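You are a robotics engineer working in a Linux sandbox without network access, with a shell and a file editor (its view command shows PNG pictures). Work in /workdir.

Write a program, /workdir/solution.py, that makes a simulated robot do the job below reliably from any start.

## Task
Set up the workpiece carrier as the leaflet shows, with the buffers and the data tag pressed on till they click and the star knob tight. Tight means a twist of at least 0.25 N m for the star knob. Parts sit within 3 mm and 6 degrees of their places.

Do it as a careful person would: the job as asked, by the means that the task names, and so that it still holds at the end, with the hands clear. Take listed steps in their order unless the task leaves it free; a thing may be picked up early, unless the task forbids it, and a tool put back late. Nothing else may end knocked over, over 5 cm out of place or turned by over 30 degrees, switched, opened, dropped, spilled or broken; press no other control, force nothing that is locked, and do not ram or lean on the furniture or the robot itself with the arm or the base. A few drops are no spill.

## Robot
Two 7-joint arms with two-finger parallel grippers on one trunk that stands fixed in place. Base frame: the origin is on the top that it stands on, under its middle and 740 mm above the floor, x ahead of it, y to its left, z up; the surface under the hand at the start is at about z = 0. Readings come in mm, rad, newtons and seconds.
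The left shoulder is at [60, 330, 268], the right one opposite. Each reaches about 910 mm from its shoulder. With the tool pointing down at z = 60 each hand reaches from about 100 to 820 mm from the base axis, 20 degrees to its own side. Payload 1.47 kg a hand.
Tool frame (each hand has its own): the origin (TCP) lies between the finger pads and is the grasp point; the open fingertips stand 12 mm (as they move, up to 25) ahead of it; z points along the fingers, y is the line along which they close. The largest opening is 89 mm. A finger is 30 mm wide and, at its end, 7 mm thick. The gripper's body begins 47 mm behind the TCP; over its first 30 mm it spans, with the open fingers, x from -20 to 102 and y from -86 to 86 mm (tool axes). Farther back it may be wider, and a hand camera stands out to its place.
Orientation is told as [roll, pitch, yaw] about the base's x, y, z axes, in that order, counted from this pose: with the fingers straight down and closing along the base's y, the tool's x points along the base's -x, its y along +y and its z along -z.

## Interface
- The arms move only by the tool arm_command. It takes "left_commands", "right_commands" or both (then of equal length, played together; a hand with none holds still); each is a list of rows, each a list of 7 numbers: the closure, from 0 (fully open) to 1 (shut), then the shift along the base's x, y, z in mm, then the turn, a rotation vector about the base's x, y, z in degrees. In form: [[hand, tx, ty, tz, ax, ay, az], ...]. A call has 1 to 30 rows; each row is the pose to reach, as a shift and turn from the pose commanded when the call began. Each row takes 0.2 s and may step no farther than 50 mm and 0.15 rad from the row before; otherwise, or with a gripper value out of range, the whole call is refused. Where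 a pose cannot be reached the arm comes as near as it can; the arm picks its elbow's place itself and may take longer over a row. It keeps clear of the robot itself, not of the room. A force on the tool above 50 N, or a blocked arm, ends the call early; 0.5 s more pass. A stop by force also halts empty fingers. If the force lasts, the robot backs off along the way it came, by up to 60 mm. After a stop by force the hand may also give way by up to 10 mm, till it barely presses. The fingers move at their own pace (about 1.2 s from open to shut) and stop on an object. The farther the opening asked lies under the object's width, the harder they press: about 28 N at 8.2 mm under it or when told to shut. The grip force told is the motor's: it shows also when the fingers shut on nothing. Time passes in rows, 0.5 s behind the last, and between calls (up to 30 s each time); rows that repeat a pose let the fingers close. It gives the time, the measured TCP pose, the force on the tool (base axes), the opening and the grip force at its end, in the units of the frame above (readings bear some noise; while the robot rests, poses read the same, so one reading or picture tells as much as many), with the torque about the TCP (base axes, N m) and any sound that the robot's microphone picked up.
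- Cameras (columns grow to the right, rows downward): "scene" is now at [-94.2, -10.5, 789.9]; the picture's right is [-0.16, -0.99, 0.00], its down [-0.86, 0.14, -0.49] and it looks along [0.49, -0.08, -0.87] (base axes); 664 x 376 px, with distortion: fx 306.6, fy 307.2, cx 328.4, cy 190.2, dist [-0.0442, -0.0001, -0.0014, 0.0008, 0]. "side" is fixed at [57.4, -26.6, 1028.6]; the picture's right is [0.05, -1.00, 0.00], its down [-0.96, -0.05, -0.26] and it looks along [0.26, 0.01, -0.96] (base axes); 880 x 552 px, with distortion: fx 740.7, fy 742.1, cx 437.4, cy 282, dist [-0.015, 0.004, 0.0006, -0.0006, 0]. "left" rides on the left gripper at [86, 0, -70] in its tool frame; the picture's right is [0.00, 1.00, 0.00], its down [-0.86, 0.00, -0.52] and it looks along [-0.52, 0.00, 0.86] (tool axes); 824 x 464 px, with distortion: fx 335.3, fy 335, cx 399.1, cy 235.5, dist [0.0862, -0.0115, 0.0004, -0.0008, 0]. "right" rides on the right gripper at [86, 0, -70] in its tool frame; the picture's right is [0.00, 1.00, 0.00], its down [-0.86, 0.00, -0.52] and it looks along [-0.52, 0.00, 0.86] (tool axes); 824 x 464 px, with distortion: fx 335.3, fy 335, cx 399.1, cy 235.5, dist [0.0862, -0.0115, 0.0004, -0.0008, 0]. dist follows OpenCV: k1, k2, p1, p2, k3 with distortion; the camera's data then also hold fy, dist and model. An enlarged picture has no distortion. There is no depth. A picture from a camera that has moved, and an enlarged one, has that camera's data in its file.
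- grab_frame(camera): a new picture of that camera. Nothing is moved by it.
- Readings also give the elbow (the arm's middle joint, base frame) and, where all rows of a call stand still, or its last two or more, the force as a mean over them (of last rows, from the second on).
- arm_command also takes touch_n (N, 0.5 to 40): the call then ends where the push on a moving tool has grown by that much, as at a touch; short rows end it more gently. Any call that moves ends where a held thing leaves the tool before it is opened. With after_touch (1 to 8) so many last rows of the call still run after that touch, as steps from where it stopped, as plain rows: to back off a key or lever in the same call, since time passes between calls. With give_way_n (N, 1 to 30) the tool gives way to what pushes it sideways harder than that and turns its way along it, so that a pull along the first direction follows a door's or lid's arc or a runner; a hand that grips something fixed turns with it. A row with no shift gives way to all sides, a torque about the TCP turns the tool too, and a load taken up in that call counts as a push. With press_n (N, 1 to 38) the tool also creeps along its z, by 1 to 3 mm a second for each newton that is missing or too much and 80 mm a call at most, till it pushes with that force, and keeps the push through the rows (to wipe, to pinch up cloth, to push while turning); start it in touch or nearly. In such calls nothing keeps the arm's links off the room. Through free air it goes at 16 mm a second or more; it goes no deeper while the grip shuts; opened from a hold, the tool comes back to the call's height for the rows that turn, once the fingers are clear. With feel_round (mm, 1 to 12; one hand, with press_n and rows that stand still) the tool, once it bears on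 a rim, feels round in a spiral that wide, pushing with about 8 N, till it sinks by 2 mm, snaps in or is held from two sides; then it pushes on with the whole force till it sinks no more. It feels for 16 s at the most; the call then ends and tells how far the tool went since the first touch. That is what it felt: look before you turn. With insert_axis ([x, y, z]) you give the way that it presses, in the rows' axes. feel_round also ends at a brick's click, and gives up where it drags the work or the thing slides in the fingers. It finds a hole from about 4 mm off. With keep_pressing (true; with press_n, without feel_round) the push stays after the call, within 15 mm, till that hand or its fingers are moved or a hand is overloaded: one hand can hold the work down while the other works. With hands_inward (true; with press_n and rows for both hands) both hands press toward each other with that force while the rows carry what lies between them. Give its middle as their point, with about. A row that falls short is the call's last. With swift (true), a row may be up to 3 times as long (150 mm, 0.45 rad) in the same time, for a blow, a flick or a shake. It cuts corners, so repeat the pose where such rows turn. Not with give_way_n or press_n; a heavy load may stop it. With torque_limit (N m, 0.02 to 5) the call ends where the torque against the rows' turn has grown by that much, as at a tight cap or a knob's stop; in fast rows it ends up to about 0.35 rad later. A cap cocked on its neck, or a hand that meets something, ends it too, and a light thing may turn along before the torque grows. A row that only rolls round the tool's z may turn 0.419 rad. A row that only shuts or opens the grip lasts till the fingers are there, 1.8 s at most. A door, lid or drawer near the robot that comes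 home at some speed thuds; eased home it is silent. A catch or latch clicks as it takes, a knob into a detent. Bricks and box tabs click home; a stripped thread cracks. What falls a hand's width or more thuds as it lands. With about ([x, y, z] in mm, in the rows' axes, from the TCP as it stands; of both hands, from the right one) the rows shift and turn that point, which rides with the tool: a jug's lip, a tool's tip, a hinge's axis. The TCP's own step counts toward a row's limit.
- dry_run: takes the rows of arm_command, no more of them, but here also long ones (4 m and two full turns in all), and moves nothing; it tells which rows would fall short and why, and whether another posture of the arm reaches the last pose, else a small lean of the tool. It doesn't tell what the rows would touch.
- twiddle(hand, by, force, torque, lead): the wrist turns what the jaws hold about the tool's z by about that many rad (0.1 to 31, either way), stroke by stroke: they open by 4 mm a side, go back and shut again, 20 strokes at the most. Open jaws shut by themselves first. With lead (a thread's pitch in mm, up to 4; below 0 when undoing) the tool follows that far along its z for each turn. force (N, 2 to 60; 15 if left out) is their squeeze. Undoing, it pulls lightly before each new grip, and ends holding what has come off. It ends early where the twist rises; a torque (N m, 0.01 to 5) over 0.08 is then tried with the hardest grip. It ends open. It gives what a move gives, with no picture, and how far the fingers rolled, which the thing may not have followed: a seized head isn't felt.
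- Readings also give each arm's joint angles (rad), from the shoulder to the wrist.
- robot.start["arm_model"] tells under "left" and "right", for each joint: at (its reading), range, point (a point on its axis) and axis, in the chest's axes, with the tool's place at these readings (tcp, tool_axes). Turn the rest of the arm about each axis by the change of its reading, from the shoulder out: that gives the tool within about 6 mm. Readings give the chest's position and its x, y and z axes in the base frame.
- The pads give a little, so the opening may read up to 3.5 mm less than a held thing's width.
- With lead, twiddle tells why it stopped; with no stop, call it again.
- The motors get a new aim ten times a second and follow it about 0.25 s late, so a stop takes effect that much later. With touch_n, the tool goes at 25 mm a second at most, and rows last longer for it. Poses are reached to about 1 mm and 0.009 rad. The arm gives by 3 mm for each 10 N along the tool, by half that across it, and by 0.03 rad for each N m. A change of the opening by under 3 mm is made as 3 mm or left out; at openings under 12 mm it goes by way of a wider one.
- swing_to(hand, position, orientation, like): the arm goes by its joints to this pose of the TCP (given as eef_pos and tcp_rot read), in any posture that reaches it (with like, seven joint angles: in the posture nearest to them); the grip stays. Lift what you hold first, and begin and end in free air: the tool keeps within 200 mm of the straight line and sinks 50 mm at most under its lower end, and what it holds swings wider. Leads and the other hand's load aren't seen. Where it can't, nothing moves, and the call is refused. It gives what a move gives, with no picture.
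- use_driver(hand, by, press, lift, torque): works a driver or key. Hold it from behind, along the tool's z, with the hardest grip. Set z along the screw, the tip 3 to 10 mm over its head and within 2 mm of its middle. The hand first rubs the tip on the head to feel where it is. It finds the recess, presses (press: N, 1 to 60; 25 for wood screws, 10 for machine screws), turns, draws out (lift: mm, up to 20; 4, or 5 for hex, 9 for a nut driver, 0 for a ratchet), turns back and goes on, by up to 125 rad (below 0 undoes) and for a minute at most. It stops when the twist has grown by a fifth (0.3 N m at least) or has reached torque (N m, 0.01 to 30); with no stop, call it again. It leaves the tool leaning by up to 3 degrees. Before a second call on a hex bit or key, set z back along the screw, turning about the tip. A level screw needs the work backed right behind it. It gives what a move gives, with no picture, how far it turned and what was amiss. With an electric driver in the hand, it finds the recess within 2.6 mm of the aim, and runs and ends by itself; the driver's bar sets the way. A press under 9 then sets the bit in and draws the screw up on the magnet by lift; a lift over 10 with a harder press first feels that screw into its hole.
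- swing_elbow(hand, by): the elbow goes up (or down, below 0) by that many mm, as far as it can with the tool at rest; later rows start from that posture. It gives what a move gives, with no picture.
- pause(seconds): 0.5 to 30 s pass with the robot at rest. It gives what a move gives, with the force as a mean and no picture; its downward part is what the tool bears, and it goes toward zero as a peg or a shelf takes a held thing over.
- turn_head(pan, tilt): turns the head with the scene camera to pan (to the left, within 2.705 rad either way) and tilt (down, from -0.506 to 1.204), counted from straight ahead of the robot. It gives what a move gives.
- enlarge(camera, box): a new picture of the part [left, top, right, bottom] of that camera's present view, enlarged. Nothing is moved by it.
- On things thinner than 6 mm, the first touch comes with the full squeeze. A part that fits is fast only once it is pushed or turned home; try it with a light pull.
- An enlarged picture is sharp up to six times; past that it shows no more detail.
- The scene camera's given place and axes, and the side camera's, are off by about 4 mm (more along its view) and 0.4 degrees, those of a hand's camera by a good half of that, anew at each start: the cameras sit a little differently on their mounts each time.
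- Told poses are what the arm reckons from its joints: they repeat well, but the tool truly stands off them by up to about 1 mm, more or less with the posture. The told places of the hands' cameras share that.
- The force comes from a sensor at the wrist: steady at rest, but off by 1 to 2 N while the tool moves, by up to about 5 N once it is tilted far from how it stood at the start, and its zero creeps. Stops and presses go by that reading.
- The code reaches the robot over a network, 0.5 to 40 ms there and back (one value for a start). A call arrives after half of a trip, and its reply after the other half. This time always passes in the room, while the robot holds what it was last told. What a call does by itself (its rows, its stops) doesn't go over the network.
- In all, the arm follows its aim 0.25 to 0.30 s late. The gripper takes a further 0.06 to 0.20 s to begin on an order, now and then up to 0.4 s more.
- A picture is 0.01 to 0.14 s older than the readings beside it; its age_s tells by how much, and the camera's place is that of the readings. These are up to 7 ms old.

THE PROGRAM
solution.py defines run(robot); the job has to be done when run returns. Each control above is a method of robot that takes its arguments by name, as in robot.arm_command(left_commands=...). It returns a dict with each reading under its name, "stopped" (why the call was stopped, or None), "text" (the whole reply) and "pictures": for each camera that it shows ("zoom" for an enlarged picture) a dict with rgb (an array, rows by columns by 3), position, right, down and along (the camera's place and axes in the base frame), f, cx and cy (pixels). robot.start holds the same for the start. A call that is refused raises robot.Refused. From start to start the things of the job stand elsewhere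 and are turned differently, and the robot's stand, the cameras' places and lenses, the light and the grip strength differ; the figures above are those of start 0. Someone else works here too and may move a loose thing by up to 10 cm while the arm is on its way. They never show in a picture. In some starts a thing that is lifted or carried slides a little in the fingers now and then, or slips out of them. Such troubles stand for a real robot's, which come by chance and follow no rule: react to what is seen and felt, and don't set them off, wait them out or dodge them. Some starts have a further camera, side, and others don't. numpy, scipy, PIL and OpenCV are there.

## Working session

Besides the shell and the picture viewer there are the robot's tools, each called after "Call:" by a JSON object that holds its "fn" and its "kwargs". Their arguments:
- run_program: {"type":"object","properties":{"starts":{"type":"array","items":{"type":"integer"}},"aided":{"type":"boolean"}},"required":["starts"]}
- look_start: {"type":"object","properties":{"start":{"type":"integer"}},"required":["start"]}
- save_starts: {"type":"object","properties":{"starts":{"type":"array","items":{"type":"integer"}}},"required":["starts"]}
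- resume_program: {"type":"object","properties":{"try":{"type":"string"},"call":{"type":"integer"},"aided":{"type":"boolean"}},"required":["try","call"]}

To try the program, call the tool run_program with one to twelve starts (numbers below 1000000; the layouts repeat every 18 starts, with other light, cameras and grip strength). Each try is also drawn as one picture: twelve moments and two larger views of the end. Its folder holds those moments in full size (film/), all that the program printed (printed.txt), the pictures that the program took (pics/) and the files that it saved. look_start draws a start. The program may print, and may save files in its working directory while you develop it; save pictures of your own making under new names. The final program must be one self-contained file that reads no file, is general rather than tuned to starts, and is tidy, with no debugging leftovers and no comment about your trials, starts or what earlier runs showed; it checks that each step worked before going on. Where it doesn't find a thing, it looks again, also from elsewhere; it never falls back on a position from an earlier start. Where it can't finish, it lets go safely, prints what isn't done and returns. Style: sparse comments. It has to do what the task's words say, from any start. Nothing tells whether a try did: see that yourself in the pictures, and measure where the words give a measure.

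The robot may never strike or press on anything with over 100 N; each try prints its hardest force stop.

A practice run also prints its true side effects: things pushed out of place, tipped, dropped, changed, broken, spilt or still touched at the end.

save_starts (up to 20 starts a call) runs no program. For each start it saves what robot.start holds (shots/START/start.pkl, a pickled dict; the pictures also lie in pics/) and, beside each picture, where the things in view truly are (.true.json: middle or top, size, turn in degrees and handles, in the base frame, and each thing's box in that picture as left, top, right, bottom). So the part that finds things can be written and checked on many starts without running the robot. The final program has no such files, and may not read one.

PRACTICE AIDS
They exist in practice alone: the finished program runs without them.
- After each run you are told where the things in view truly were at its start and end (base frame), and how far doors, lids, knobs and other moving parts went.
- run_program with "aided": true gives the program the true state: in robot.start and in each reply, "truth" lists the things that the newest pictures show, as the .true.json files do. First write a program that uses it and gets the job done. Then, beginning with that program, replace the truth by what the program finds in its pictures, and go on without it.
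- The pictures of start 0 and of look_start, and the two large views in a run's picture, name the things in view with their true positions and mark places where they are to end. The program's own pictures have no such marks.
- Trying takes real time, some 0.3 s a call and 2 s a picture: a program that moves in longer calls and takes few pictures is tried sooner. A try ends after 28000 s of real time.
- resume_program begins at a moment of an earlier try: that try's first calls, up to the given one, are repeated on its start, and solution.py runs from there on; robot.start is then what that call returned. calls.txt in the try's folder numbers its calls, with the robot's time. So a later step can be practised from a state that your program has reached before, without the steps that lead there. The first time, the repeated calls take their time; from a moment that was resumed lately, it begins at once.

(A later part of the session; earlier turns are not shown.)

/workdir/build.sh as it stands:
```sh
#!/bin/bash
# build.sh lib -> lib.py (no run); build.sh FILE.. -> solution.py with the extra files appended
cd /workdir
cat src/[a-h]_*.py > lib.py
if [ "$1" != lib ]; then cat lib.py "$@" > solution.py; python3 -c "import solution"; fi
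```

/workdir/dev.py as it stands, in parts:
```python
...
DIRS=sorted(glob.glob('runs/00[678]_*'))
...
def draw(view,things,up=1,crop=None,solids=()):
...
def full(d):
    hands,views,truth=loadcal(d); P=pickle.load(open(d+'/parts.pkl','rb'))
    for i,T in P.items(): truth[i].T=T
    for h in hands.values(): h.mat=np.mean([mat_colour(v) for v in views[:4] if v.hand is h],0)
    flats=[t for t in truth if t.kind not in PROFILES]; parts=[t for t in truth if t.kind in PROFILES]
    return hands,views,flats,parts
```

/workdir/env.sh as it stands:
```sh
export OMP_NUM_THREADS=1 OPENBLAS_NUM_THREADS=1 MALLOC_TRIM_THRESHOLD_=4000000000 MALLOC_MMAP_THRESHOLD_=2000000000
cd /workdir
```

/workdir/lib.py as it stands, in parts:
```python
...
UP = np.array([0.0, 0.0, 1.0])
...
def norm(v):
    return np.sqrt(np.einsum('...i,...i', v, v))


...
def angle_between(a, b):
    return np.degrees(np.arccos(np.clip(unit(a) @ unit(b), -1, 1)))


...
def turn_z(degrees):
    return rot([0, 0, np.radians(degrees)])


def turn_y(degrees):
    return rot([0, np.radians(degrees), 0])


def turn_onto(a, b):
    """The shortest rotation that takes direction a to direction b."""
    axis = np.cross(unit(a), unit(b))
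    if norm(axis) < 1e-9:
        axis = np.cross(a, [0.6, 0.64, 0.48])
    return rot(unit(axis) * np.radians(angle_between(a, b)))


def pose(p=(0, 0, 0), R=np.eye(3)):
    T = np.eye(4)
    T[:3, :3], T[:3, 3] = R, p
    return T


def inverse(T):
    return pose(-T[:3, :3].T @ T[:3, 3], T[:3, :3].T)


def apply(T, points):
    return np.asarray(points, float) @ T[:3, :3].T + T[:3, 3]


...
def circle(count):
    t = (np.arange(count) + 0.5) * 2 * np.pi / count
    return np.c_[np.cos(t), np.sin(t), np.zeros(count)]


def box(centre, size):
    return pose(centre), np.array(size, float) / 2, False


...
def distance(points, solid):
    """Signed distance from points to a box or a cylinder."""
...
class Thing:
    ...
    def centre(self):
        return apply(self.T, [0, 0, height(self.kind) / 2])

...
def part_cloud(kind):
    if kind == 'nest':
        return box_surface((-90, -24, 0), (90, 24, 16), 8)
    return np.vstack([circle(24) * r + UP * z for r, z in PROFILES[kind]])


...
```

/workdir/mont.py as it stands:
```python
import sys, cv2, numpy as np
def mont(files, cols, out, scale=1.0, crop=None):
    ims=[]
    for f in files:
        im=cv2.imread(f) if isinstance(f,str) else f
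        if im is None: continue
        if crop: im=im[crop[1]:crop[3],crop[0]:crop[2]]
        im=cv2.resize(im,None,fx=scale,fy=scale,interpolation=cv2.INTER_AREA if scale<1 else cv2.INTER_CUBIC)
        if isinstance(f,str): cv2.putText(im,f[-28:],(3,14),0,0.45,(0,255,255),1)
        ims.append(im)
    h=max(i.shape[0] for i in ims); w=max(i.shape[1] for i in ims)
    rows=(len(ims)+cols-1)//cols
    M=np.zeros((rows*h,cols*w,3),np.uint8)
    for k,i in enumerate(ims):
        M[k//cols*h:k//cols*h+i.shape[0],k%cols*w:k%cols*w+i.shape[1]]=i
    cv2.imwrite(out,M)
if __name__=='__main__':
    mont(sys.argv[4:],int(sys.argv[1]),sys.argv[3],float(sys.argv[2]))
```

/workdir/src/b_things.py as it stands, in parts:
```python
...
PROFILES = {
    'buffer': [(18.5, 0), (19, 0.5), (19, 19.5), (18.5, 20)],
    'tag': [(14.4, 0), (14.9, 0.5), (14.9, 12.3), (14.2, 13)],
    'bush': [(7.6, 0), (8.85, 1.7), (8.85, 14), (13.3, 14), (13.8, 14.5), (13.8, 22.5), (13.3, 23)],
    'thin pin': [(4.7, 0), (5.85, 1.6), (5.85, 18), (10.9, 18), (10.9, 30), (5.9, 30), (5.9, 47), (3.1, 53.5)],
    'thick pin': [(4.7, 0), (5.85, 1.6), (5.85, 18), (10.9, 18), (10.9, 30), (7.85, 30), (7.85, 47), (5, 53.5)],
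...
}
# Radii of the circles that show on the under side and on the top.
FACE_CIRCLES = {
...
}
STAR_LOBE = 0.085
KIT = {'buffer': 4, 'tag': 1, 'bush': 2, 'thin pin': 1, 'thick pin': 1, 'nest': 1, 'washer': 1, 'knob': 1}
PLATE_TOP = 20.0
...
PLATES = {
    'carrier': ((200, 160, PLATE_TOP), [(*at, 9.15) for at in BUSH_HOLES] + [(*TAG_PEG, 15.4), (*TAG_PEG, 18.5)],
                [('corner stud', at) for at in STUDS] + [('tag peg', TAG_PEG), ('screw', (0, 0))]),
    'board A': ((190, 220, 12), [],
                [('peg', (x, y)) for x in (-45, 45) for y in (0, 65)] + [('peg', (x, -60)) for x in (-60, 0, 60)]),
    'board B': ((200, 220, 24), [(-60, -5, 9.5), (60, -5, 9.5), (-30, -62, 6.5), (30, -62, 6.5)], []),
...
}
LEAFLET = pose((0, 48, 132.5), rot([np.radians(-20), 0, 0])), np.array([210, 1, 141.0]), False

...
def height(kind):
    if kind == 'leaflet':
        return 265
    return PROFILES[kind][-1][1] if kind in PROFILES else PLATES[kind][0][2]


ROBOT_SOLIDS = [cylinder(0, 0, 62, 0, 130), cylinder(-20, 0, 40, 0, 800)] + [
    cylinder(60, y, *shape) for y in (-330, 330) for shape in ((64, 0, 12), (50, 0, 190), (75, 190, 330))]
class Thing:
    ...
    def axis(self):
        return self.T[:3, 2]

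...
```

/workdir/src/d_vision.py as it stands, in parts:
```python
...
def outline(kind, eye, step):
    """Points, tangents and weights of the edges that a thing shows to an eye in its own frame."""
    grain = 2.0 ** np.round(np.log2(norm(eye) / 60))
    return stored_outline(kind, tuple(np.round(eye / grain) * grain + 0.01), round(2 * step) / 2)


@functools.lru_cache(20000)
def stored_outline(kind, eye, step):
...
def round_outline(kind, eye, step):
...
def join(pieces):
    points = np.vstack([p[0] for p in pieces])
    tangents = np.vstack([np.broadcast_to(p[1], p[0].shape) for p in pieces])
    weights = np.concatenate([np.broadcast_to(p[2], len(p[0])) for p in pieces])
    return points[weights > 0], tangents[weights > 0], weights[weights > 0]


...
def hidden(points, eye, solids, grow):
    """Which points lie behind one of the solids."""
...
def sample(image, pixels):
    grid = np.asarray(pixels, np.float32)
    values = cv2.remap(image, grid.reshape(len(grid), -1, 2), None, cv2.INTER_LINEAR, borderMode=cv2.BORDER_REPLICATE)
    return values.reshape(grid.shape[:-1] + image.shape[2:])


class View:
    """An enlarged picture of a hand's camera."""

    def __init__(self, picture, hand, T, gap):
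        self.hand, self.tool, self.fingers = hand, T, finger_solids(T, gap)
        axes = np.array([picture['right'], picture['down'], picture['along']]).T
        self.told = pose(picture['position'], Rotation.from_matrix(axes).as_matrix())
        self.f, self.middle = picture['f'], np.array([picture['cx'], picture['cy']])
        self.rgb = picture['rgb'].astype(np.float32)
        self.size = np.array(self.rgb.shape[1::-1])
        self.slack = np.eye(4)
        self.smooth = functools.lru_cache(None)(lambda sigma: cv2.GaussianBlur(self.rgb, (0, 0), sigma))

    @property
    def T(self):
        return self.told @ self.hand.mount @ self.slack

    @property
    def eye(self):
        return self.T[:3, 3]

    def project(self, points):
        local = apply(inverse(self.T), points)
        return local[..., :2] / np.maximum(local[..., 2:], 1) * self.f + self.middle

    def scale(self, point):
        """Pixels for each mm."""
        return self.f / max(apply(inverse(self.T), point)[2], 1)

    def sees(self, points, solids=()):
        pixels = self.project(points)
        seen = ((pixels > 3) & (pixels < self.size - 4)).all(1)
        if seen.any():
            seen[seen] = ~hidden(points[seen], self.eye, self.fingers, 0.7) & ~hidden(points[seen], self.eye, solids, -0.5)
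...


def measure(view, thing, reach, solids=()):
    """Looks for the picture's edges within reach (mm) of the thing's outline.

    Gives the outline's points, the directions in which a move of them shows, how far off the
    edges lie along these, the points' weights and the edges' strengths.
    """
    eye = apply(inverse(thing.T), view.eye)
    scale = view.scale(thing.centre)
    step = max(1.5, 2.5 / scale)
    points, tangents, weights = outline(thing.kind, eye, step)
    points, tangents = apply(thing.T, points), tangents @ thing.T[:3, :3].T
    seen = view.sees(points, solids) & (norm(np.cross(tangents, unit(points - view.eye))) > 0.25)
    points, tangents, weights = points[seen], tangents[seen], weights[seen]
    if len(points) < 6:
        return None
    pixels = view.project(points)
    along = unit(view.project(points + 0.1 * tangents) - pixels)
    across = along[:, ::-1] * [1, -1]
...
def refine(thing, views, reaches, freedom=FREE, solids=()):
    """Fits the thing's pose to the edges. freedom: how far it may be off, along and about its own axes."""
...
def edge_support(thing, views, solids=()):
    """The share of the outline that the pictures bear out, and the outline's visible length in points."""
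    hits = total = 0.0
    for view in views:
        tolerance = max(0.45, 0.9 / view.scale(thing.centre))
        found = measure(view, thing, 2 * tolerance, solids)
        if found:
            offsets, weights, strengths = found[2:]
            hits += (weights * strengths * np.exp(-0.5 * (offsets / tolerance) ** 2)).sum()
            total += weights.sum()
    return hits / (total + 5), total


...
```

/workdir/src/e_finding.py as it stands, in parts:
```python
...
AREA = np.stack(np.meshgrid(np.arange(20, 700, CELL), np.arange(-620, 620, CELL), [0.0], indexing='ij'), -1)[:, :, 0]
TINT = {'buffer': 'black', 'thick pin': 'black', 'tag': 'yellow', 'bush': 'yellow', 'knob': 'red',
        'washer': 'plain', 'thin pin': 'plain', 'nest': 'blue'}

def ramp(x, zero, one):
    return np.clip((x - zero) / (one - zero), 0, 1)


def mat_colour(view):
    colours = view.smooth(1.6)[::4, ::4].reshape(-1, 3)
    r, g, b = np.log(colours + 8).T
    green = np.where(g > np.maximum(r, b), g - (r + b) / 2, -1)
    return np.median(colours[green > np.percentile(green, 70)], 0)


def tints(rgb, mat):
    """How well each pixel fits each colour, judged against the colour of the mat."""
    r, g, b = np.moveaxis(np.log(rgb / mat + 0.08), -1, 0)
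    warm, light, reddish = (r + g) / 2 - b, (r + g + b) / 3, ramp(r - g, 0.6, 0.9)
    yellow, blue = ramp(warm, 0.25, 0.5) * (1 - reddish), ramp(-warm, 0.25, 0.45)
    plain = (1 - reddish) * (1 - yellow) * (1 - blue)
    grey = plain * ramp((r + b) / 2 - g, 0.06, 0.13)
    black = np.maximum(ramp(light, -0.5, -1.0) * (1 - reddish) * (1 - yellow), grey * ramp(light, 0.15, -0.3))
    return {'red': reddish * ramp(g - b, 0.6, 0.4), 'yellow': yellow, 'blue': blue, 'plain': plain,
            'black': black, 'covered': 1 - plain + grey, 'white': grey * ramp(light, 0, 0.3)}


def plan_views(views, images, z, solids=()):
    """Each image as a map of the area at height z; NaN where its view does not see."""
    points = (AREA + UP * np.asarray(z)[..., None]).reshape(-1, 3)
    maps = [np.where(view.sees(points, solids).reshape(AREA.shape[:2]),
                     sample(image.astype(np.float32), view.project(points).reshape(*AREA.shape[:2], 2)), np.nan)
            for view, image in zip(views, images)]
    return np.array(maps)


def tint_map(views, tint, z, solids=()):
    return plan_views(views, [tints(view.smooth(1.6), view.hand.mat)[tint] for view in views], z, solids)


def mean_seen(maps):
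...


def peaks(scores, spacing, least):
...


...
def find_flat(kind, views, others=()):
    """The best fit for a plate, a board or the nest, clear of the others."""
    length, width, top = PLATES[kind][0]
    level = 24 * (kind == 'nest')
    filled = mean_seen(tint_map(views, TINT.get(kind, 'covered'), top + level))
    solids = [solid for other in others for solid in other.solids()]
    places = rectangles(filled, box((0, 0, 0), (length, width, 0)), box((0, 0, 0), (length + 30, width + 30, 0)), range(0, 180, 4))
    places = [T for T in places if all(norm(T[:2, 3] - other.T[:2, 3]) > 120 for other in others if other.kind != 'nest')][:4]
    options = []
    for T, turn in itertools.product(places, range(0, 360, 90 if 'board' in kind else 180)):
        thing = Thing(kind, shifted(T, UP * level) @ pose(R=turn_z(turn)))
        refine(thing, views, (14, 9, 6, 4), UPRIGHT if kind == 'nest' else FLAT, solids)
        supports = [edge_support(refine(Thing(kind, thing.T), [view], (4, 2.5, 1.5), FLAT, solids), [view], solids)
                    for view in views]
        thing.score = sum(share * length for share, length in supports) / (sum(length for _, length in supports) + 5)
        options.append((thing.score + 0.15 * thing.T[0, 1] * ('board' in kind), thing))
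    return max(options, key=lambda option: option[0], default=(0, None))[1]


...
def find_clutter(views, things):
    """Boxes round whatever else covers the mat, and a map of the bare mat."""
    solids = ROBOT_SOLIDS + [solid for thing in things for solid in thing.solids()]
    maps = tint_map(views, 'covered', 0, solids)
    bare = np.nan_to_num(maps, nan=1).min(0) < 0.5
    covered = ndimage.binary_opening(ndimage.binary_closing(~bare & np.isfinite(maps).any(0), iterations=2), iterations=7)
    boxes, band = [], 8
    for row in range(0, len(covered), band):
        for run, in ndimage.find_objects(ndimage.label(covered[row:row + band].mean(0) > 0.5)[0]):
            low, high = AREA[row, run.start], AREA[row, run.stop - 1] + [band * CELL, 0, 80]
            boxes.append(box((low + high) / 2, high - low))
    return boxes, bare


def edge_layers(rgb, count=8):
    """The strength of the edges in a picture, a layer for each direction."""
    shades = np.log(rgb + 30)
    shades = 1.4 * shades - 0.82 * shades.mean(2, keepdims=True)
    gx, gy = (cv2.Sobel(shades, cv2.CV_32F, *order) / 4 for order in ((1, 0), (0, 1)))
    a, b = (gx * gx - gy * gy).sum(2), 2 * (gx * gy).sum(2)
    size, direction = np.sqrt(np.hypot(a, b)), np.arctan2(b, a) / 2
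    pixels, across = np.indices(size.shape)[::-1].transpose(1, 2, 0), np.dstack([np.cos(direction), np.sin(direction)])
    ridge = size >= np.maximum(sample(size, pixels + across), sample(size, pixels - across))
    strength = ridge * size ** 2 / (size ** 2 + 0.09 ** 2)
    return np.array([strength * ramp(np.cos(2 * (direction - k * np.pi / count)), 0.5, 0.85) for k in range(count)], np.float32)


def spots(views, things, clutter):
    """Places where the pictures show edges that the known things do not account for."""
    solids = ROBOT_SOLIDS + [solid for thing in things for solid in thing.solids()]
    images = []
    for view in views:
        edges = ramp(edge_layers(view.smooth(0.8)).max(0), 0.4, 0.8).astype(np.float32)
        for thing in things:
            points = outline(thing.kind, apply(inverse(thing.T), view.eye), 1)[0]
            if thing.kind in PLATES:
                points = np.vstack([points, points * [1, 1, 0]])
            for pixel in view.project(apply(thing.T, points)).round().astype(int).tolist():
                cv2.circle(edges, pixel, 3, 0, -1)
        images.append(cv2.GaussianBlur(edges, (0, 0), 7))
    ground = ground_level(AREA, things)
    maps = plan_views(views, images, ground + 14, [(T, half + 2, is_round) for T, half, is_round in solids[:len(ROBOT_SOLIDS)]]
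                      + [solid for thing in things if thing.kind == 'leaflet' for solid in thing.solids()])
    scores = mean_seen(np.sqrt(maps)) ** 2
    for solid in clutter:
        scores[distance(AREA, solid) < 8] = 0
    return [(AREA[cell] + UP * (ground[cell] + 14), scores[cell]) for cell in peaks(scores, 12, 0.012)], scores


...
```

View /workdir/v/a.png

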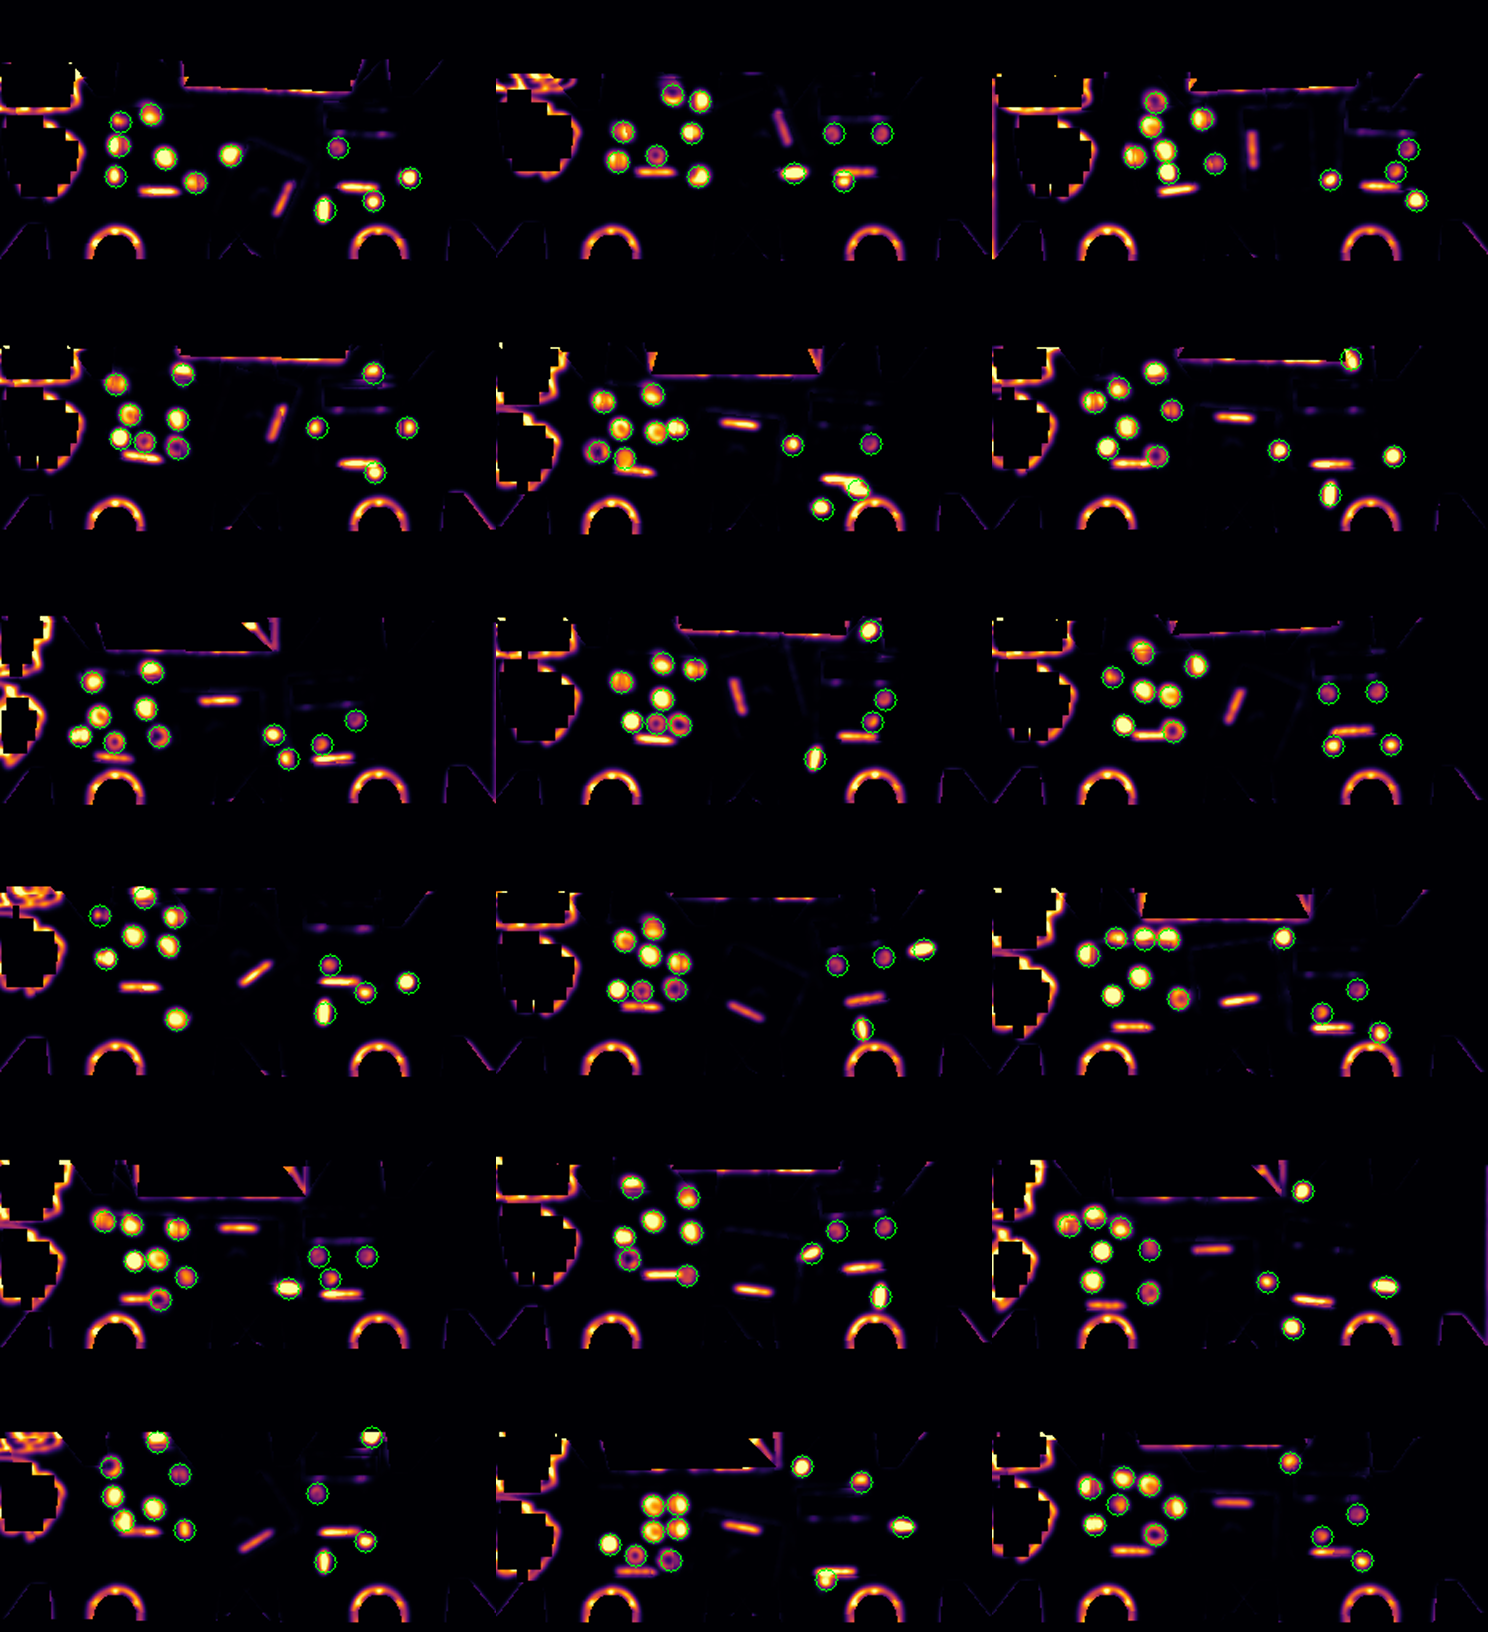

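```bash
cd /workdir && python3 - <<'EOF'
s=open('/workdir/src/d_vision.py').read()
s=s.replace('''    def scale(self, point):''','''    def ground(self, pixels):
        """Where the rays through the pixels meet the table."""
        rays = np.c_[(pixels - self.middle) / self.f, np.ones(len(pixels))] @ self.T[:3, :3].T
        return self.eye + rays * self.eye[2] / np.maximum(-rays[:, 2:], 0.05)

    def scale(self, point):''')
open('/workdir/src/d_vision.py','w').write(s)
s=open('/workdir/src/b_things.py').read()
s+='''

def solids_of(things):
    return [solid for thing in things for solid in thing.solids()]


def ground_level(points, things):
    """The height of the plate or table under the points."""
    level = np.zeros(points.shape[:-1])
    for thing in things:
        if thing.kind in PLATES:
            length, width, top = PLATES[thing.kind][0]
            over = (np.abs(apply(inverse(thing.T), points)[..., :2]) < [length / 2, width / 2]).all(-1)
            level = np.maximum(level, over * (thing.T[2, 3] + top))
    return level
'''
open('/workdir/src/b_things.py','w').write(s)
s=open('/workdir/src/e_finding.py').read()
s=s.replace("[solid for other in others for solid in other.solids()]","solids_of(others)").replace("[solid for thing in things for solid in thing.solids()]","solids_of(things)")
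s=s[:s.index('def spots')]
s+='''def spots(views, tint, things, clutter):
    """Places of that tint where the pictures show edges that the known things do not account for."""
    covers = ROBOT_SOLIDS + solids_of(t for t in things if t.kind not in PLATES) + clutter
    images = []
    for view in views:
        edges = ramp(view.edges().max(0), 0.4, 0.8).astype(np.float32)
        for thing in (t for t in things if t.kind in PLATES):
            points = outline(thing.kind, apply(inverse(thing.T), view.eye), 1)[0]
            for pixel in view.project(apply(thing.T, np.vstack([points, points * [1, 1, 0]]))).round().astype(int).tolist():
                cv2.circle(edges, pixel, 3, 0, -1)
        grid = np.indices(edges.shape)[::-1, 1::3, 1::3].transpose(1, 2, 0)
        covered = hidden(view.ground(grid.reshape(-1, 2)), view.eye, covers + view.fingers, 4).reshape(grid.shape[:2])
        free = cv2.resize(np.float32(~covered), tuple(view.size))
        blobs = [cv2.GaussianBlur(image * free, (0, 0), width * view.scale(view.ground(view.size[None] / 2)[0]))
                 for image, width in ((edges, 12), (np.float32(view.tints()[tint]), 7))]
        images.append(np.sqrt(blobs[0] * blobs[1]))
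    level = ground_level(AREA, things) + 14
    scores = mean_seen(plan_views(views, images, level, ROBOT_SOLIDS + solids_of(t for t in things if t.kind == 'leaflet')))
    return [AREA[cell] + UP * level[cell] for cell in peaks(scores, 12, 0.08)]


def axis_choices(kind):
    tilts = (0, 90) if 'pin' in kind else (0, 14, 27, 40, 53, 66, 78, 90, 106, 122, 140, 160, 180)
    counts = [max(1, round((48 if 'pin' in kind else 26) * np.sin(np.radians(tilt)))) for tilt in tilts]
    return [turn_z(360 * k / count) @ turn_y(tilt) for tilt, count in zip(tilts, counts) for k in range(count)]


@functools.lru_cache(None)
def template(kind, slant):
    """The outline and some inner points, about the thing's middle, as seen from that many degrees off its axis."""
    shape = 'plain knob' if kind == 'knob' else kind
    points, tangents, weights = round_outline(shape, turn_y(slant) @ [0, 0.01, 400], 2.5)
    levels = np.linspace(2, height(kind) - 2, 3)
    inner = np.vstack([circle(6) * 0.7 * np.interp(z, *np.array(PROFILES[kind]).T[::-1]) + UP * z for z in levels])
    return points - UP * height(kind) / 2, tangents, weights, inner - UP * height(kind) / 2


class Patch:
    """A view's surroundings of a point, at one pixel to the mm, as evidence for edges and tints."""
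    HALF = 64

    def __init__(self, view, point, solids):
        self.point, self.range = point, norm(view.eye - point)
        self.axes = turn_onto(UP, point - view.eye)
        plane = np.indices((2 * self.HALF,) * 2)[::-1].transpose(1, 2, 0) - self.HALF
        places = point + plane @ self.axes[:, :2].T
        self.seen = view.sees(places.reshape(-1, 3), solids).reshape(places.shape[:2])
        rgb = sample(view.smooth(max(0.7, round(1.4 * view.scale(point)) / 2)), view.project(places))
        edges = [cv2.GaussianBlur(cv2.dilate(layer, np.ones((3, 3))), (0, 0), 0.9) for layer in edge_layers(rgb)]
        self.edges = (np.array(edges) - 0.35) * self.seen
        self.tints = tints(rgb, view.hand.mat)

    def flatten(self, offsets):
        local = offsets @ self.axes
        return local[:, :2] / (1 + local[:, 2:] / self.range)

    def scores(self, kind, turns, heights, shifts):
        """Evidence for the thing, for each of its turns, with its middle at that height and each shift."""
        tint = np.minimum(self.tints[TINT[kind]] - 0.5, 0.5 * (TINT[kind] != 'plain')) * self.seen
        layers = np.float32(np.concatenate([self.edges, tint[None]])).ravel()
        size = 2 * self.HALF
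        steps = self.flatten(shifts).round().astype(int) @ [1, size]
        result = []
        for R, z in zip(turns, heights):
            back = -self.axes[:, 2] @ R
            points, tangents, weights, inner = template(kind, 5 * round(angle_between(back, UP) / 5))
            R = R @ turn_z(np.degrees(np.arctan2(back[1], back[0])))
            pixels = self.flatten(np.vstack([points, inner]) @ R.T + UP * (z - self.point[2])).round().astype(int)
            along = tangents @ R.T @ self.axes
            layer = np.r_[np.round(np.arctan2(along[:, 0], -along[:, 1]) * 8 / np.pi).astype(int) % 8, [8] * len(inner)]
            cells = layer * size * size + (pixels + self.HALF) @ [1, size]
            result.append(np.r_[weights, [1.0] * len(inner)] @ layers.take(cells[:, None] + steps, mode='clip'))
        return np.array(result)


def resting_heights(kind, R, levels):
    """The heights of the thing's middle where it lies on one of the levels or stands in a hole there."""
    lift = -((part_cloud(kind) - UP * height(kind) / 2) @ R[2]).min()
    sunk = [level - SHANK[kind] for level in levels if kind in SHANK and R[2, 2] > 0.99 and level > SHANK[kind]]
    return [level + lift for level in [*levels, *sunk]]


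def evidence(thing, views, solids):
    """How much of the pictures the thing explains, in mm of edge for each view that sees it."""
    total = []
    for view in views:
        share, length = edge_support(thing, [view], solids)
        inner = apply(thing.T, template(thing.kind, 0)[3] + UP * height(thing.kind) / 2)
        inner = inner[view.sees(inner, solids)]
        if len(inner) > 4:
            tint = tints(sample(view.smooth(0.8), view.project(inner)[None]), view.hand.mat)[TINT[thing.kind]].mean()
            total.append((share - 0.3) * length - 150 * max(0.6 - tint, 0))
    return sum(total) / max(len(total), 1.5)


def search(kinds, point, views, things, keep=3):
    """Poses of things of these kinds that rest near the point, the best first."""
    solids = ROBOT_SOLIDS + solids_of(things)
    views = [view for view in views if view.sees(point + circle(6) * 10, solids).sum() > 2]
    patches = [Patch(view, point, ROBOT_SOLIDS + solids_of(t for t in things if t.kind not in PLATES)) for view in views]
    shifts = np.stack(np.meshgrid(*[np.arange(-16, 17, 1.6)] * 2, [0]), -1).reshape(-1, 3)
    levels = set(ground_level(point + shifts, things))
    found = []
    for kind in kinds if views else ():
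        turns, heights = zip(*[(R, z) for R in axis_choices(kind) for z in resting_heights(kind, R, levels)])
        scores = sum(patch.scores(kind, turns, heights, shifts) for patch in patches)
        taken = []
        for k in np.argsort(-scores.max(1)):
            if all(angle_between(turns[k][:, 2], turns[j][:, 2]) > 20 or abs(heights[k] - heights[j]) > 5 for j in taken):
                taken.append(k)
            if len(taken) == keep:
                break
        for k, spin in itertools.product(taken, (0, 20, 40) if kind == 'knob' else (0,)):
            middle = [*(point + shifts[scores[k].argmax()])[:2], heights[k]]
            thing = Thing(kind, pose(middle, turns[k] @ turn_z(spin)) @ pose(-UP * height(kind) / 2))
            refine(thing, views, (3, 2, 1.5, 1), (5, 5, 5, 0.1, 0.1, 0.3), solids)
            thing.score = evidence(thing, views, solids)
            found.append(thing)
    return sorted(found, key=lambda thing: -thing.score)


def find_parts(views, wanted, things, clutter):
    """Finds the wanted number of each kind of round part among the known things."""
    parts = []
    for tint in ('red', 'yellow', 'black', 'plain'):
        kinds = [kind for kind in wanted if wanted[kind] and TINT[kind] == tint and kind in PROFILES]
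        if not kinds:
            continue
        places = spots(views, tint, things + parts, clutter)[:14 if tint == 'plain' else sum(wanted[k] for k in kinds) + 4]
        options = [thing for point in places for thing in search(kinds, point, views, things + parts)]
        for thing in sorted(options, key=lambda thing: -thing.score):
            if (thing.score > 12 and sum(part.kind == thing.kind for part in parts) < wanted[thing.kind]
                    and all(norm(thing.centre - part.centre) > 20 for part in parts)):
                parts.append(thing)
    return parts
'''
# move the picture helpers into the vision file
i=s.index('def ramp'); j=s.index('def mat_colour'); k=s.index('def tints'); l=s.index('def plan_views')
m=s.index('def edge_layers'); n=s.index('def spots')
helpers=s[i:l]+s[m:n]
s=s[:i]+s[l:m]+s[n:]
s=s.replace("[tints(view.smooth(1.6), view.hand.mat)[tint] for view in views]","[view.tints()[tint] for view in views]")
open('/workdir/src/e_finding.py','w').write(s)
v=open('/workdir/src/d_vision.py').read()
v=v.replace('class View:',helpers+'class View:')
v=v.replace('''cv2.GaussianBlur(self.rgb, (0, 0), sigma))
''','''cv2.GaussianBlur(self.rgb, (0, 0), sigma))
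        self.edges = functools.lru_cache(None)(lambda: edge_layers(self.smooth(0.8)))
        self.tints = functools.lru_cache(None)(lambda: tints(self.smooth(1.6), hand.mat))
''')
v=v.replace('''    hits = total = 0.0
    for view in views:
        tolerance = max(0.45, 0.9 / view.scale(thing.centre))''','''    hits = total = 0.0
    for view in views:
        tolerance = max(0.5, 0.9 / view.scale(thing.centre))''').replace('''            hits += (weights''','''            weights = weights * spacing(view, thing)
            hits += (weights''').replace("hits / (total + 5), total","hits / (total + 10), total").replace("the outline's visible length in points","the outline's visible length")
v=v.replace('''    step = max(1.5, 2.5 / scale)
    points, tangents, weights = outline(thing.kind, eye, step)''','''    points, tangents, weights = outline(thing.kind, eye, spacing(view, thing))''').replace('def measure(','''def spacing(view, thing):
    return max(1.5, round(5 / view.scale(thing.centre)) / 2)


def measure(''').replace("round(2 * step) / 2)","step)")
open('/workdir/src/d_vision.py','w').write(v)
s=open('/workdir/src/b_things.py').read()
s=s.replace("STAR_LOBE = 0.085","STAR_LOBE = 0.085\nSHANK = {'bush': 14, 'thin pin': 18, 'thick pin': 18}").replace("# Radii of the circles","PROFILES['plain knob'] = PROFILES['knob']\n# Radii of the circles")
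open('/workdir/src/b_things.py','w').write(s)
EOF
./build.sh lib
cat > t3.py <<'EOF'
from dev import *
from multiprocessing import Pool
def one(d):
    hands,views,flats,parts=full(d); vs=views[:4]; t0=time.time()
    boxes,bare=find_clutter(vs,flats)
    found=find_parts(vs,KIT,flats,boxes)
    line=d[-2:]+' %.0fs n=%d min'%(time.time()-t0,len(found))+''.join(' %s%.0f'%(k[:2]+k[3:4],min([f.score for f in found if f.kind==k],default=-1)) for k in KIT if k!='nest')
    for p in parts:
        f=min([f for f in found if f.kind==p.kind],key=lambda f:norm(f.centre-p.centre),default=None)
        if f is None: line+=' | MISSING %s t%d'%(p.kind,p.tilt); continue
        e=norm(f.centre-p.centre); a=angle_between(f.axis,p.axis)
        if e>3 or a>10: line+=' | %s t%d e%.0f a%.0f s%.0f true %.0f'%(p.kind,p.tilt,e,a,f.score,evidence(p,vs,solids_of(flats)))
    print(line,flush=True)
if __name__=='__main__': Pool(2).map(one,DIRS,1)
EOF
. env.sh; time python3 t3.py
```

```text
18 21s n=9 min buf78 ta91 buh-1 thn77 thc97 wah19 knb98 | MISSING bush t0 | MISSING bush t0 | washer t0 e46 a79 s19 true 46
11 23s n=10 min buf126 ta57 buh32 thn59 thc111 wah40 knb165 | bush t0 e193 a67 s32 true 0 | washer t44 e1 a179 s40 true 34
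19 19s n=11 min buf108 ta118 buh64 thn54 thc48 wah47 knb75
20 20s n=11 min buf91 ta113 buh51 thn60 thc82 wah20 knb109 | washer t1 e189 a77 s20 true 40
21 18s n=11 min buf120 ta116 buh75 thn64 thc76 wah26 knb107 | washer t4 e34 a65 s26 true 47
22 19s n=11 min buf91 ta114 buh65 thn34 thc92 wah49 knb109 | thin pin t89 e5 a6 s34 true 14 | washer t43 e1 a180 s49 true 43
23 20s n=11 min buf121 ta124 buh55 thn71 thc81 wah58 knb102
24 20s n=11 min buf110 ta127 buh61 thn42 thc60 wah43 knb100 | washer t1 e3 a178 s43 true 22 | buffer t0 e2 a179 s110 true 49
25 19s n=10 min buf123 ta122 buh57 thn41 thc58 wah38 knb111 | bush t0 e120 a3 s57 true -5
26 20s n=11 min buf123 ta109 buh59 thn73 thc111 wah32 knb152 | washer t45 e16 a80 s32 true -5
27 19s n=11 min buf89 ta93 buh28 thn21 thc96 wah44 knb94 | thin pin t90 e576 a80 s21 true 11 | washer t0 e1 a178 s44 true 40
28 19s n=11 min buf125 ta130 buh57 thn72 thc73 wah36 knb134 | washer t23 e1 a179 s36 true 27
30 17s n=11 min buf100 ta123 buh35 thn70 thc105 wah55 knb103 | washer t0 e1 a178 s55 true 47
31 18s n=10 min buf126 ta109 buh34 thn24 thc113 wah20 knb103 | bush t0 e119 a1 s34 true -14 | thin pin t91 e5 a6 s24 true -4 | washer t0 e62 a75 s20 true 41 | knob t1 e3 a19 s103 true 79
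32 17s n=11 min buf114 ta107 buh55 thn62 thc96 wah46 knb123
33 20s n=10 min buf108 ta71 buh54 thn25 thc60 wah34 knb81 | bush t0 e198 a89 s54 true -44 | washer t42 e1 a177 s34 true 32 | tag t90 e1 a179 s71 true 57
34 19s n=11 min buf111 ta95 buh57 thn21 thc66 wah50 knb117 | thin pin t90 e230 a91 s21 true 2
35 18s n=11 min buf115 ta113 buh37 thn55 thc47 wah40 knb100 | bush t0 e1 a11 s37 true 42 | washer t0 e2 a177 s40 true 35
real	3m5.801s
user	5m37.399s
sys	0m20.029s
```

```bash
cd /workdir && . env.sh && cat > t4.py <<'EOF'
from dev import *
ims=[]
for dn,kind in [(18,'washer'),(20,'washer'),(21,'washer'),(26,'washer'),(27,'thin pin'),(31,'thin pin'),(34,'thin pin'),(33,'bush'),(18,'bush'),(25,'bush')]:
    d=[x for x in DIRS if x.endswith('start%d'%dn)][0]
    hands,views,flats,parts=full(d); vs=views[:4]
    p=min([p for p in parts if p.kind==kind],key=lambda p:evidence(p,vs,solids_of(flats)))
    row=[]
    for v in vs:
        if v.sees(p.centre[None])[0]:
            pa=Patch(v,p.centre,[])
            im=cv2.resize(draw(v,[p],6,(p.centre,36)),(200,200),interpolation=cv2.INTER_AREA); cv2.putText(im,'%d %s'%(dn,kind),(3,12),0,0.4,(255,255,255))
            e=cv2.resize(((pa.edges.max(0)[28:100,28:100]+0.35)*255).clip(0,255).astype(np.uint8),(200,200))
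            row+=[im,np.dstack([e]*3)]
    ims+=(row+[np.zeros((200,200,3),np.uint8)]*8)[:8 if 0 else 4]
mont(ims,8,'v/a.png')
EOF
python3 t4.py
```

```text
(no output)
```

View /workdir/v/a.png

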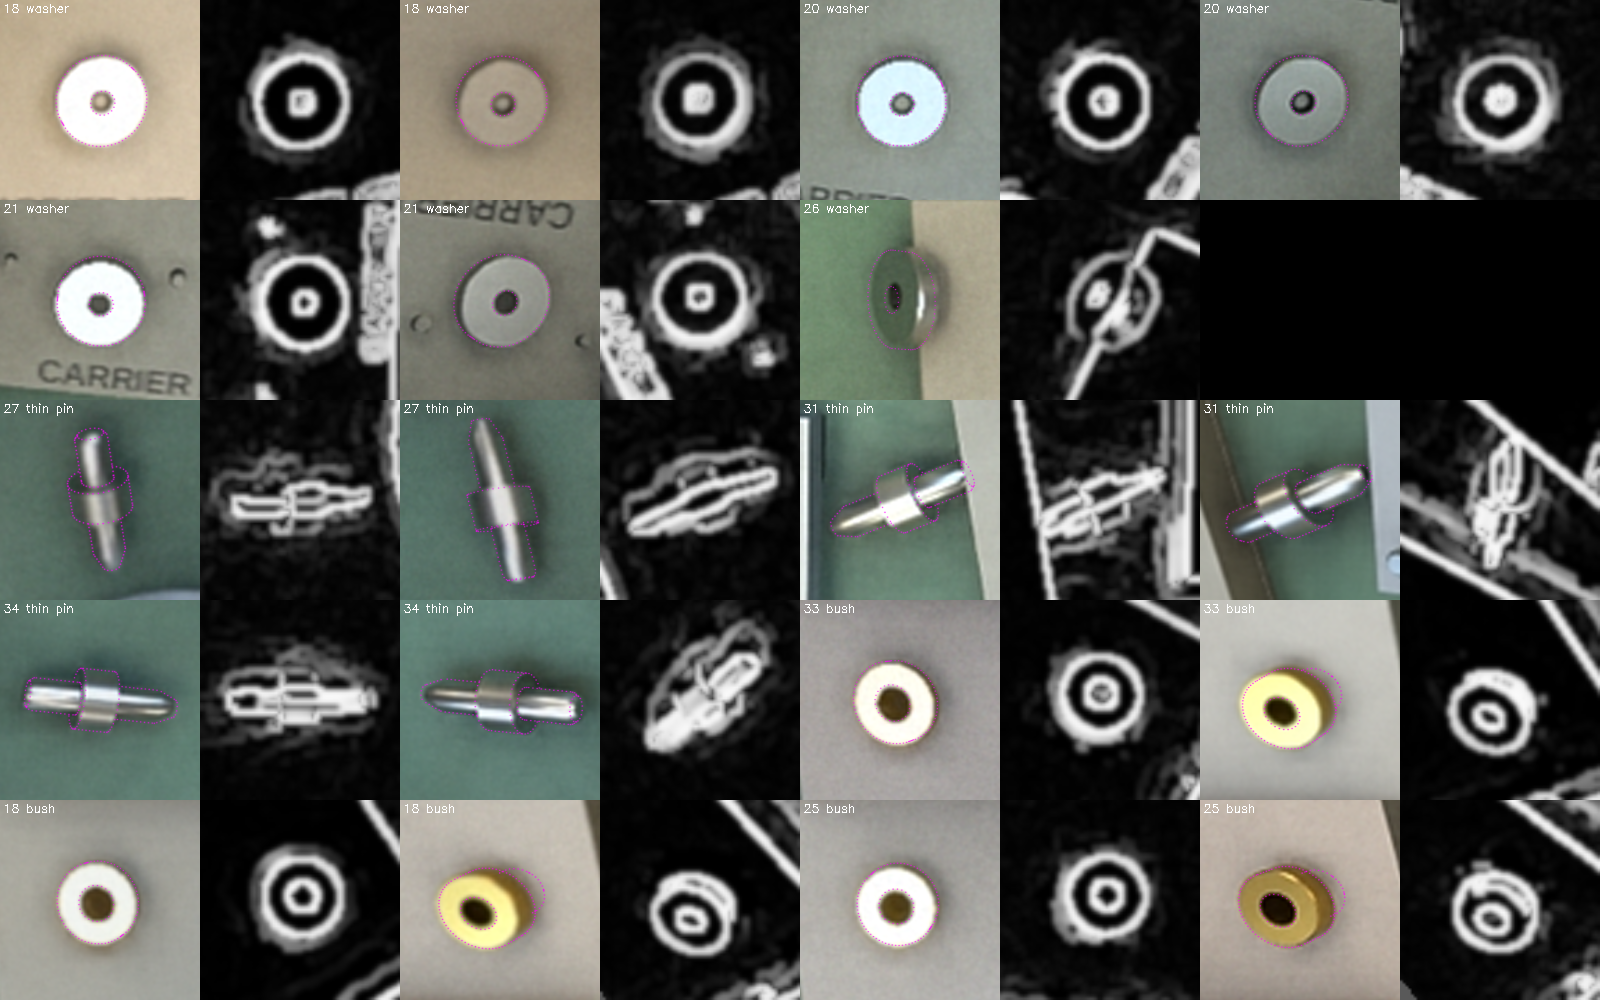

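```bash
cd /workdir && . env.sh && python3 - <<'EOF'
s=open('/workdir/src/d_vision.py').read()
s=s.replace("""    return {'red': reddish * ramp(g - b, 0.6, 0.4), 'yellow': yellow,""","""    glare = ramp(rgb.min(-1), 170, 210) * ramp(rgb[..., 0], 225, 245)
    return {'red': reddish * ramp(g - b, 0.6, 0.4), 'yellow': np.maximum(yellow, 0.55 * glare),""")
s=s.replace("'plain': plain,","'plain': np.maximum(plain, glare),")
open('/workdir/src/d_vision.py','w').write(s)
s=open('/workdir/src/b_things.py').read()
s=s.replace("LEAFLET = pose","LABELS = {'carrier': box((0, 56, PLATE_TOP), (100, 6, 0)), 'board A': box((0, -101, 12), (84, 6, 0)),\n          'board B': box((0, -101, 24), (84, 6, 0))}\nLEAFLET = pose")
s=s.replace("SHANK = {","RESTING_TILTS = {'buffer': (0, 90, 180), 'tag': (0, 90, 180), 'bush': (0, 69, 90, 180), 'thin pin': (0, 90),\n                 'thick pin': (0, 90), 'washer': (0, 180), 'knob': (0, 58, 90, 180)}\nSHANK = {")
open('/workdir/src/b_things.py','w').write(s)
s=open('/workdir/src/e_finding.py').read()
s=s.replace('''+ clutter
    images = []''','''+ clutter
    covers += [(t.T @ LABELS[t.kind][0], *LABELS[t.kind][1:]) for t in things if t.kind in LABELS]
    images = []''')
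s=s.replace("        self.edges = (np.array(edges) - 0.35) * self.seen\n","        self.edges = np.array([layer - np.maximum(1.1 * cv2.GaussianBlur(layer, (0, 0), 5), 0.3) for layer in edges]) * self.seen\n")
s=s.replace('''def search(kinds''','''def implausibility(thing, things):
    """A penalty for a thing that floats, sinks into another or leans on nothing."""
    points = apply(thing.T, part_cloud(thing.kind))
    room = np.min([distance(points, solid) for solid in solids_of(things) + ROBOT_SOLIDS], 0)
    if thing.kind in SHANK and thing.tilt < 10 and any(
            norm(apply(t.T, [x, y, 0])[:2] - thing.centre[:2]) < 4 for t in things if t.kind in PLATES for x, y, _ in PLATES[t.kind][1]):
        return 0
    misfit = max(abs(min(room.min(), points[:, 2].min())) - 2.5, 0)
    leaning = room[points[:, 2] > points[:, 2].min() + 4].min() < 3
    resting = min(abs(thing.tilt - tilt) for tilt in RESTING_TILTS[thing.kind]) < 8
    return 6 * misfit + 20 * (not leaning and not resting) + 6 * (thing.tilt > 100)


def search(kinds''')
s=s.replace('''            thing.score = evidence(thing, views, solids)
''','''            if kind == 'washer' and thing.tilt > 90:
                thing.T = thing.T @ pose(UP * height(kind), turn_y(180))
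            thing.score = evidence(thing, views, solids) - implausibility(thing, things)
''').replace("thing.score > 12 and","thing.score > 0 and")
open('/workdir/src/e_finding.py','w').write(s)
s=open('/workdir/t3.py').read()
s=s.replace("    print(line,flush=True)",'''    for p in parts:
        cv=[v for v in views if not isinstance(v.tag,str) and v.tag[0]==p.kind and norm(np.array(v.tag[1])[:2]-p.c[:2])<5]
        if len(cv)<2: continue
        kinds=[k for k in KIT if TINT[k]==TINT[p.kind]]
        r=search(kinds,p.centre+[4,-3,2],cv,flats+[q for q in parts if q is not p],4); f=r[0]
        e=norm(f.centre-p.centre); a=angle_between(f.axis,p.axis)
        rival=[g for g in r if g.kind!=f.kind or angle_between(g.axis,f.axis)>15 or norm(g.centre-f.centre)>4]
        if e>1 or a>3 or f.kind!=p.kind or f.score<35 or rival and rival[0].score>f.score-12: line+='\\n     CLOSE %s t%d: %s e%.1f a%.0f s%.0f true %.0f'%(p.kind,p.tilt,f.kind,e,a,f.score,evidence(p,cv,solids_of(flats)))+(' rival %s a%.0f s%.0f'%(rival[0].kind,angle_between(rival[0].axis,f.axis),rival[0].score) if rival else '')
    print(line,flush=True)''')
open('/workdir/t3.py','w').write(s)
EOF
./build.sh lib; time python3 t3.py
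```

```text
11 21s n=11 min buf126 ta57 buh32 thn57 thc111 wah40 knb159
18 20s n=11 min buf78 ta91 buh13 thn61 thc97 wah45 knb98
19 17s n=11 min buf108 ta118 buh64 thn54 thc48 wah47 knb75
20 19s n=11 min buf91 ta113 buh51 thn59 thc82 wah48 knb109
     CLOSE tag t0: tag e0.3 a5 s123 true 117 rival bush a160 s37
22 24s n=11 min buf91 ta116 buh59 thn34 thc92 wah49 knb109 | thin pin t89 e5 a6 s34 true 14
     CLOSE thin pin t89: thin pin e0.0 a0 s68 true 66 rival thin pin a180 s62
26 19s n=11 min buf123 ta109 buh59 thn73 thc111 wah11 knb146 | washer t45 e14 a100 s11 true -5
28 37s n=11 min buf125 ta130 buh57 thn72 thc73 wah36 knb134
33 20s n=11 min buf107 ta71 buh40 thn25 thc60 wah34 knb81 | tag t90 e1 a179 s71 true 57
     CLOSE thin pin t90: thin pin e0.1 a0 s60 true 61 rival thin pin a178 s53
32 19s n=11 min buf114 ta107 buh48 thn62 thc96 wah46 knb123
     CLOSE buffer t0: buffer e1.9 a0 s76 true 71 rival buffer a178 s58
Still running in the background as job /tmp/bash_jobs.1000/104edb91410a (pid 2404).
```

```bash
sleep 100; cat /tmp/bash_jobs.1000/104edb91410a/stdout | tail -n +13; cat /tmp/bash_jobs.1000/104edb91410a/stderr; ps aux | grep t3.py | head; free -m
```

```text
     CLOSE buffer t0: buffer e1.9 a0 s76 true 71 rival buffer a178 s58
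34 29s n=11 min buf111 ta95 buh57 thn17 thc66 wah50 knb117 | thin pin t90 e3 a2 s17 true 2
     CLOSE thin pin t90: thin pin e0.0 a0 s59 true 60 rival thin pin a179 s49
     CLOSE buffer t26: buffer e0.8 a3 s67 true 69 rival buffer a179 s55
agent     2446  0.0  0.0   4320  2680 ?        S    05:51   0:00 grep t3.py
               total        used        free      shared  buff/cache   available
Mem:            3984        3796         231          13         162         188
Swap:              0           0           0
```

```bash
kill -- -$(cat /tmp/bash_jobs.1000/104edb91410a/pid); cd /workdir && . env.sh && python3 - <<'EOF'
s=open('/workdir/src/d_vision.py').read()
i=s.index("        self.smooth = functools"); j=s.index("    @property\n    def T(self):\n        return self.told")
s=s[:i]+'''        self.blurred = {}

    def smooth(self, sigma):
        if sigma not in self.blurred:
            self.blurred[sigma] = cv2.GaussianBlur(self.rgb.astype(np.float32), (0, 0), sigma)
        return self.blurred[sigma]

    @functools.cached_property
    def edges(self):
        return edge_layers(self.smooth(0.8)).max(0)

    @functools.cached_property
    def tints(self):
        return tints(self.smooth(1.6), self.hand.mat)

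'''+s[j:]
s=s.replace("self.rgb = picture['rgb'].astype(np.float32)","self.rgb = picture['rgb']").replace("lru_cache(20000)","lru_cache(3000)")
open('/workdir/src/d_vision.py','w').write(s)
s=open('/workdir/src/e_finding.py').read()
s=s.replace("view.tints()","view.tints").replace("view.edges().max(0)","view.edges")
s=s.replace("view.smooth(max(0.7, round(1.4 * view.scale(point)) / 2))","view.smooth(0.8 if view.scale(point) < 2.2 else 1.6)")
open('/workdir/src/e_finding.py','w').write(s)
s=open('/workdir/t3.py').read()
s=s.replace("Pool(2).map(one,DIRS,1)","Pool(2,maxtasksperchild=1).map(one,[d for d in DIRS if len(sys.argv)<2 or d[-2:] in sys.argv[1:]],1)")
open('/workdir/t3.py','w').write(s)
EOF
./build.sh lib; time python3 t3.py 21 23 24 25 27 30 31 35
```

```text
24 30s n=11 min buf109 ta127 buh61 thn42 thc60 wah43 knb104
     CLOSE bush t178: bush e0.6 a6 s77 true 88 rival tag a154 s16
     CLOSE thin pin t90: thin pin e0.0 a0 s60 true 60 rival thin pin a180 s49multiprocessing.pool.RemoteTraceback: 
"""
Traceback (most recent call last):
  File "/workdir/t3.py", line 17, in one
    r=search(kinds,p.centre+[4,-3,2],cv,flats+[q for q in parts if q is not p],4); f=r[0]
                                                                                     ~^^^
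IndexError: list index out of range
"""

The above exception was the direct cause of the following exception:

Traceback (most recent call last):
  File "/workdir/t3.py", line 22, in <module>
    if __name__=='__main__': Pool(2,maxtasksperchild=1).map(one,[d for d in DIRS if len(sys.argv)<2 or d[-2:] in sys.argv[1:]],1)
                             ~~~~~~~~~~~~~~~~~~~~~~~~~~~~~~^^^^^^^^^^^^^^^^^^^^^^^^^^^^^^^^^^^^^^^^^^^^^^^^^^^^^^^^^^^^^^^^^^^^^^
IndexError: list index out of range

real	2m5.919s
user	3m51.756s
sys	0m5.749s
```

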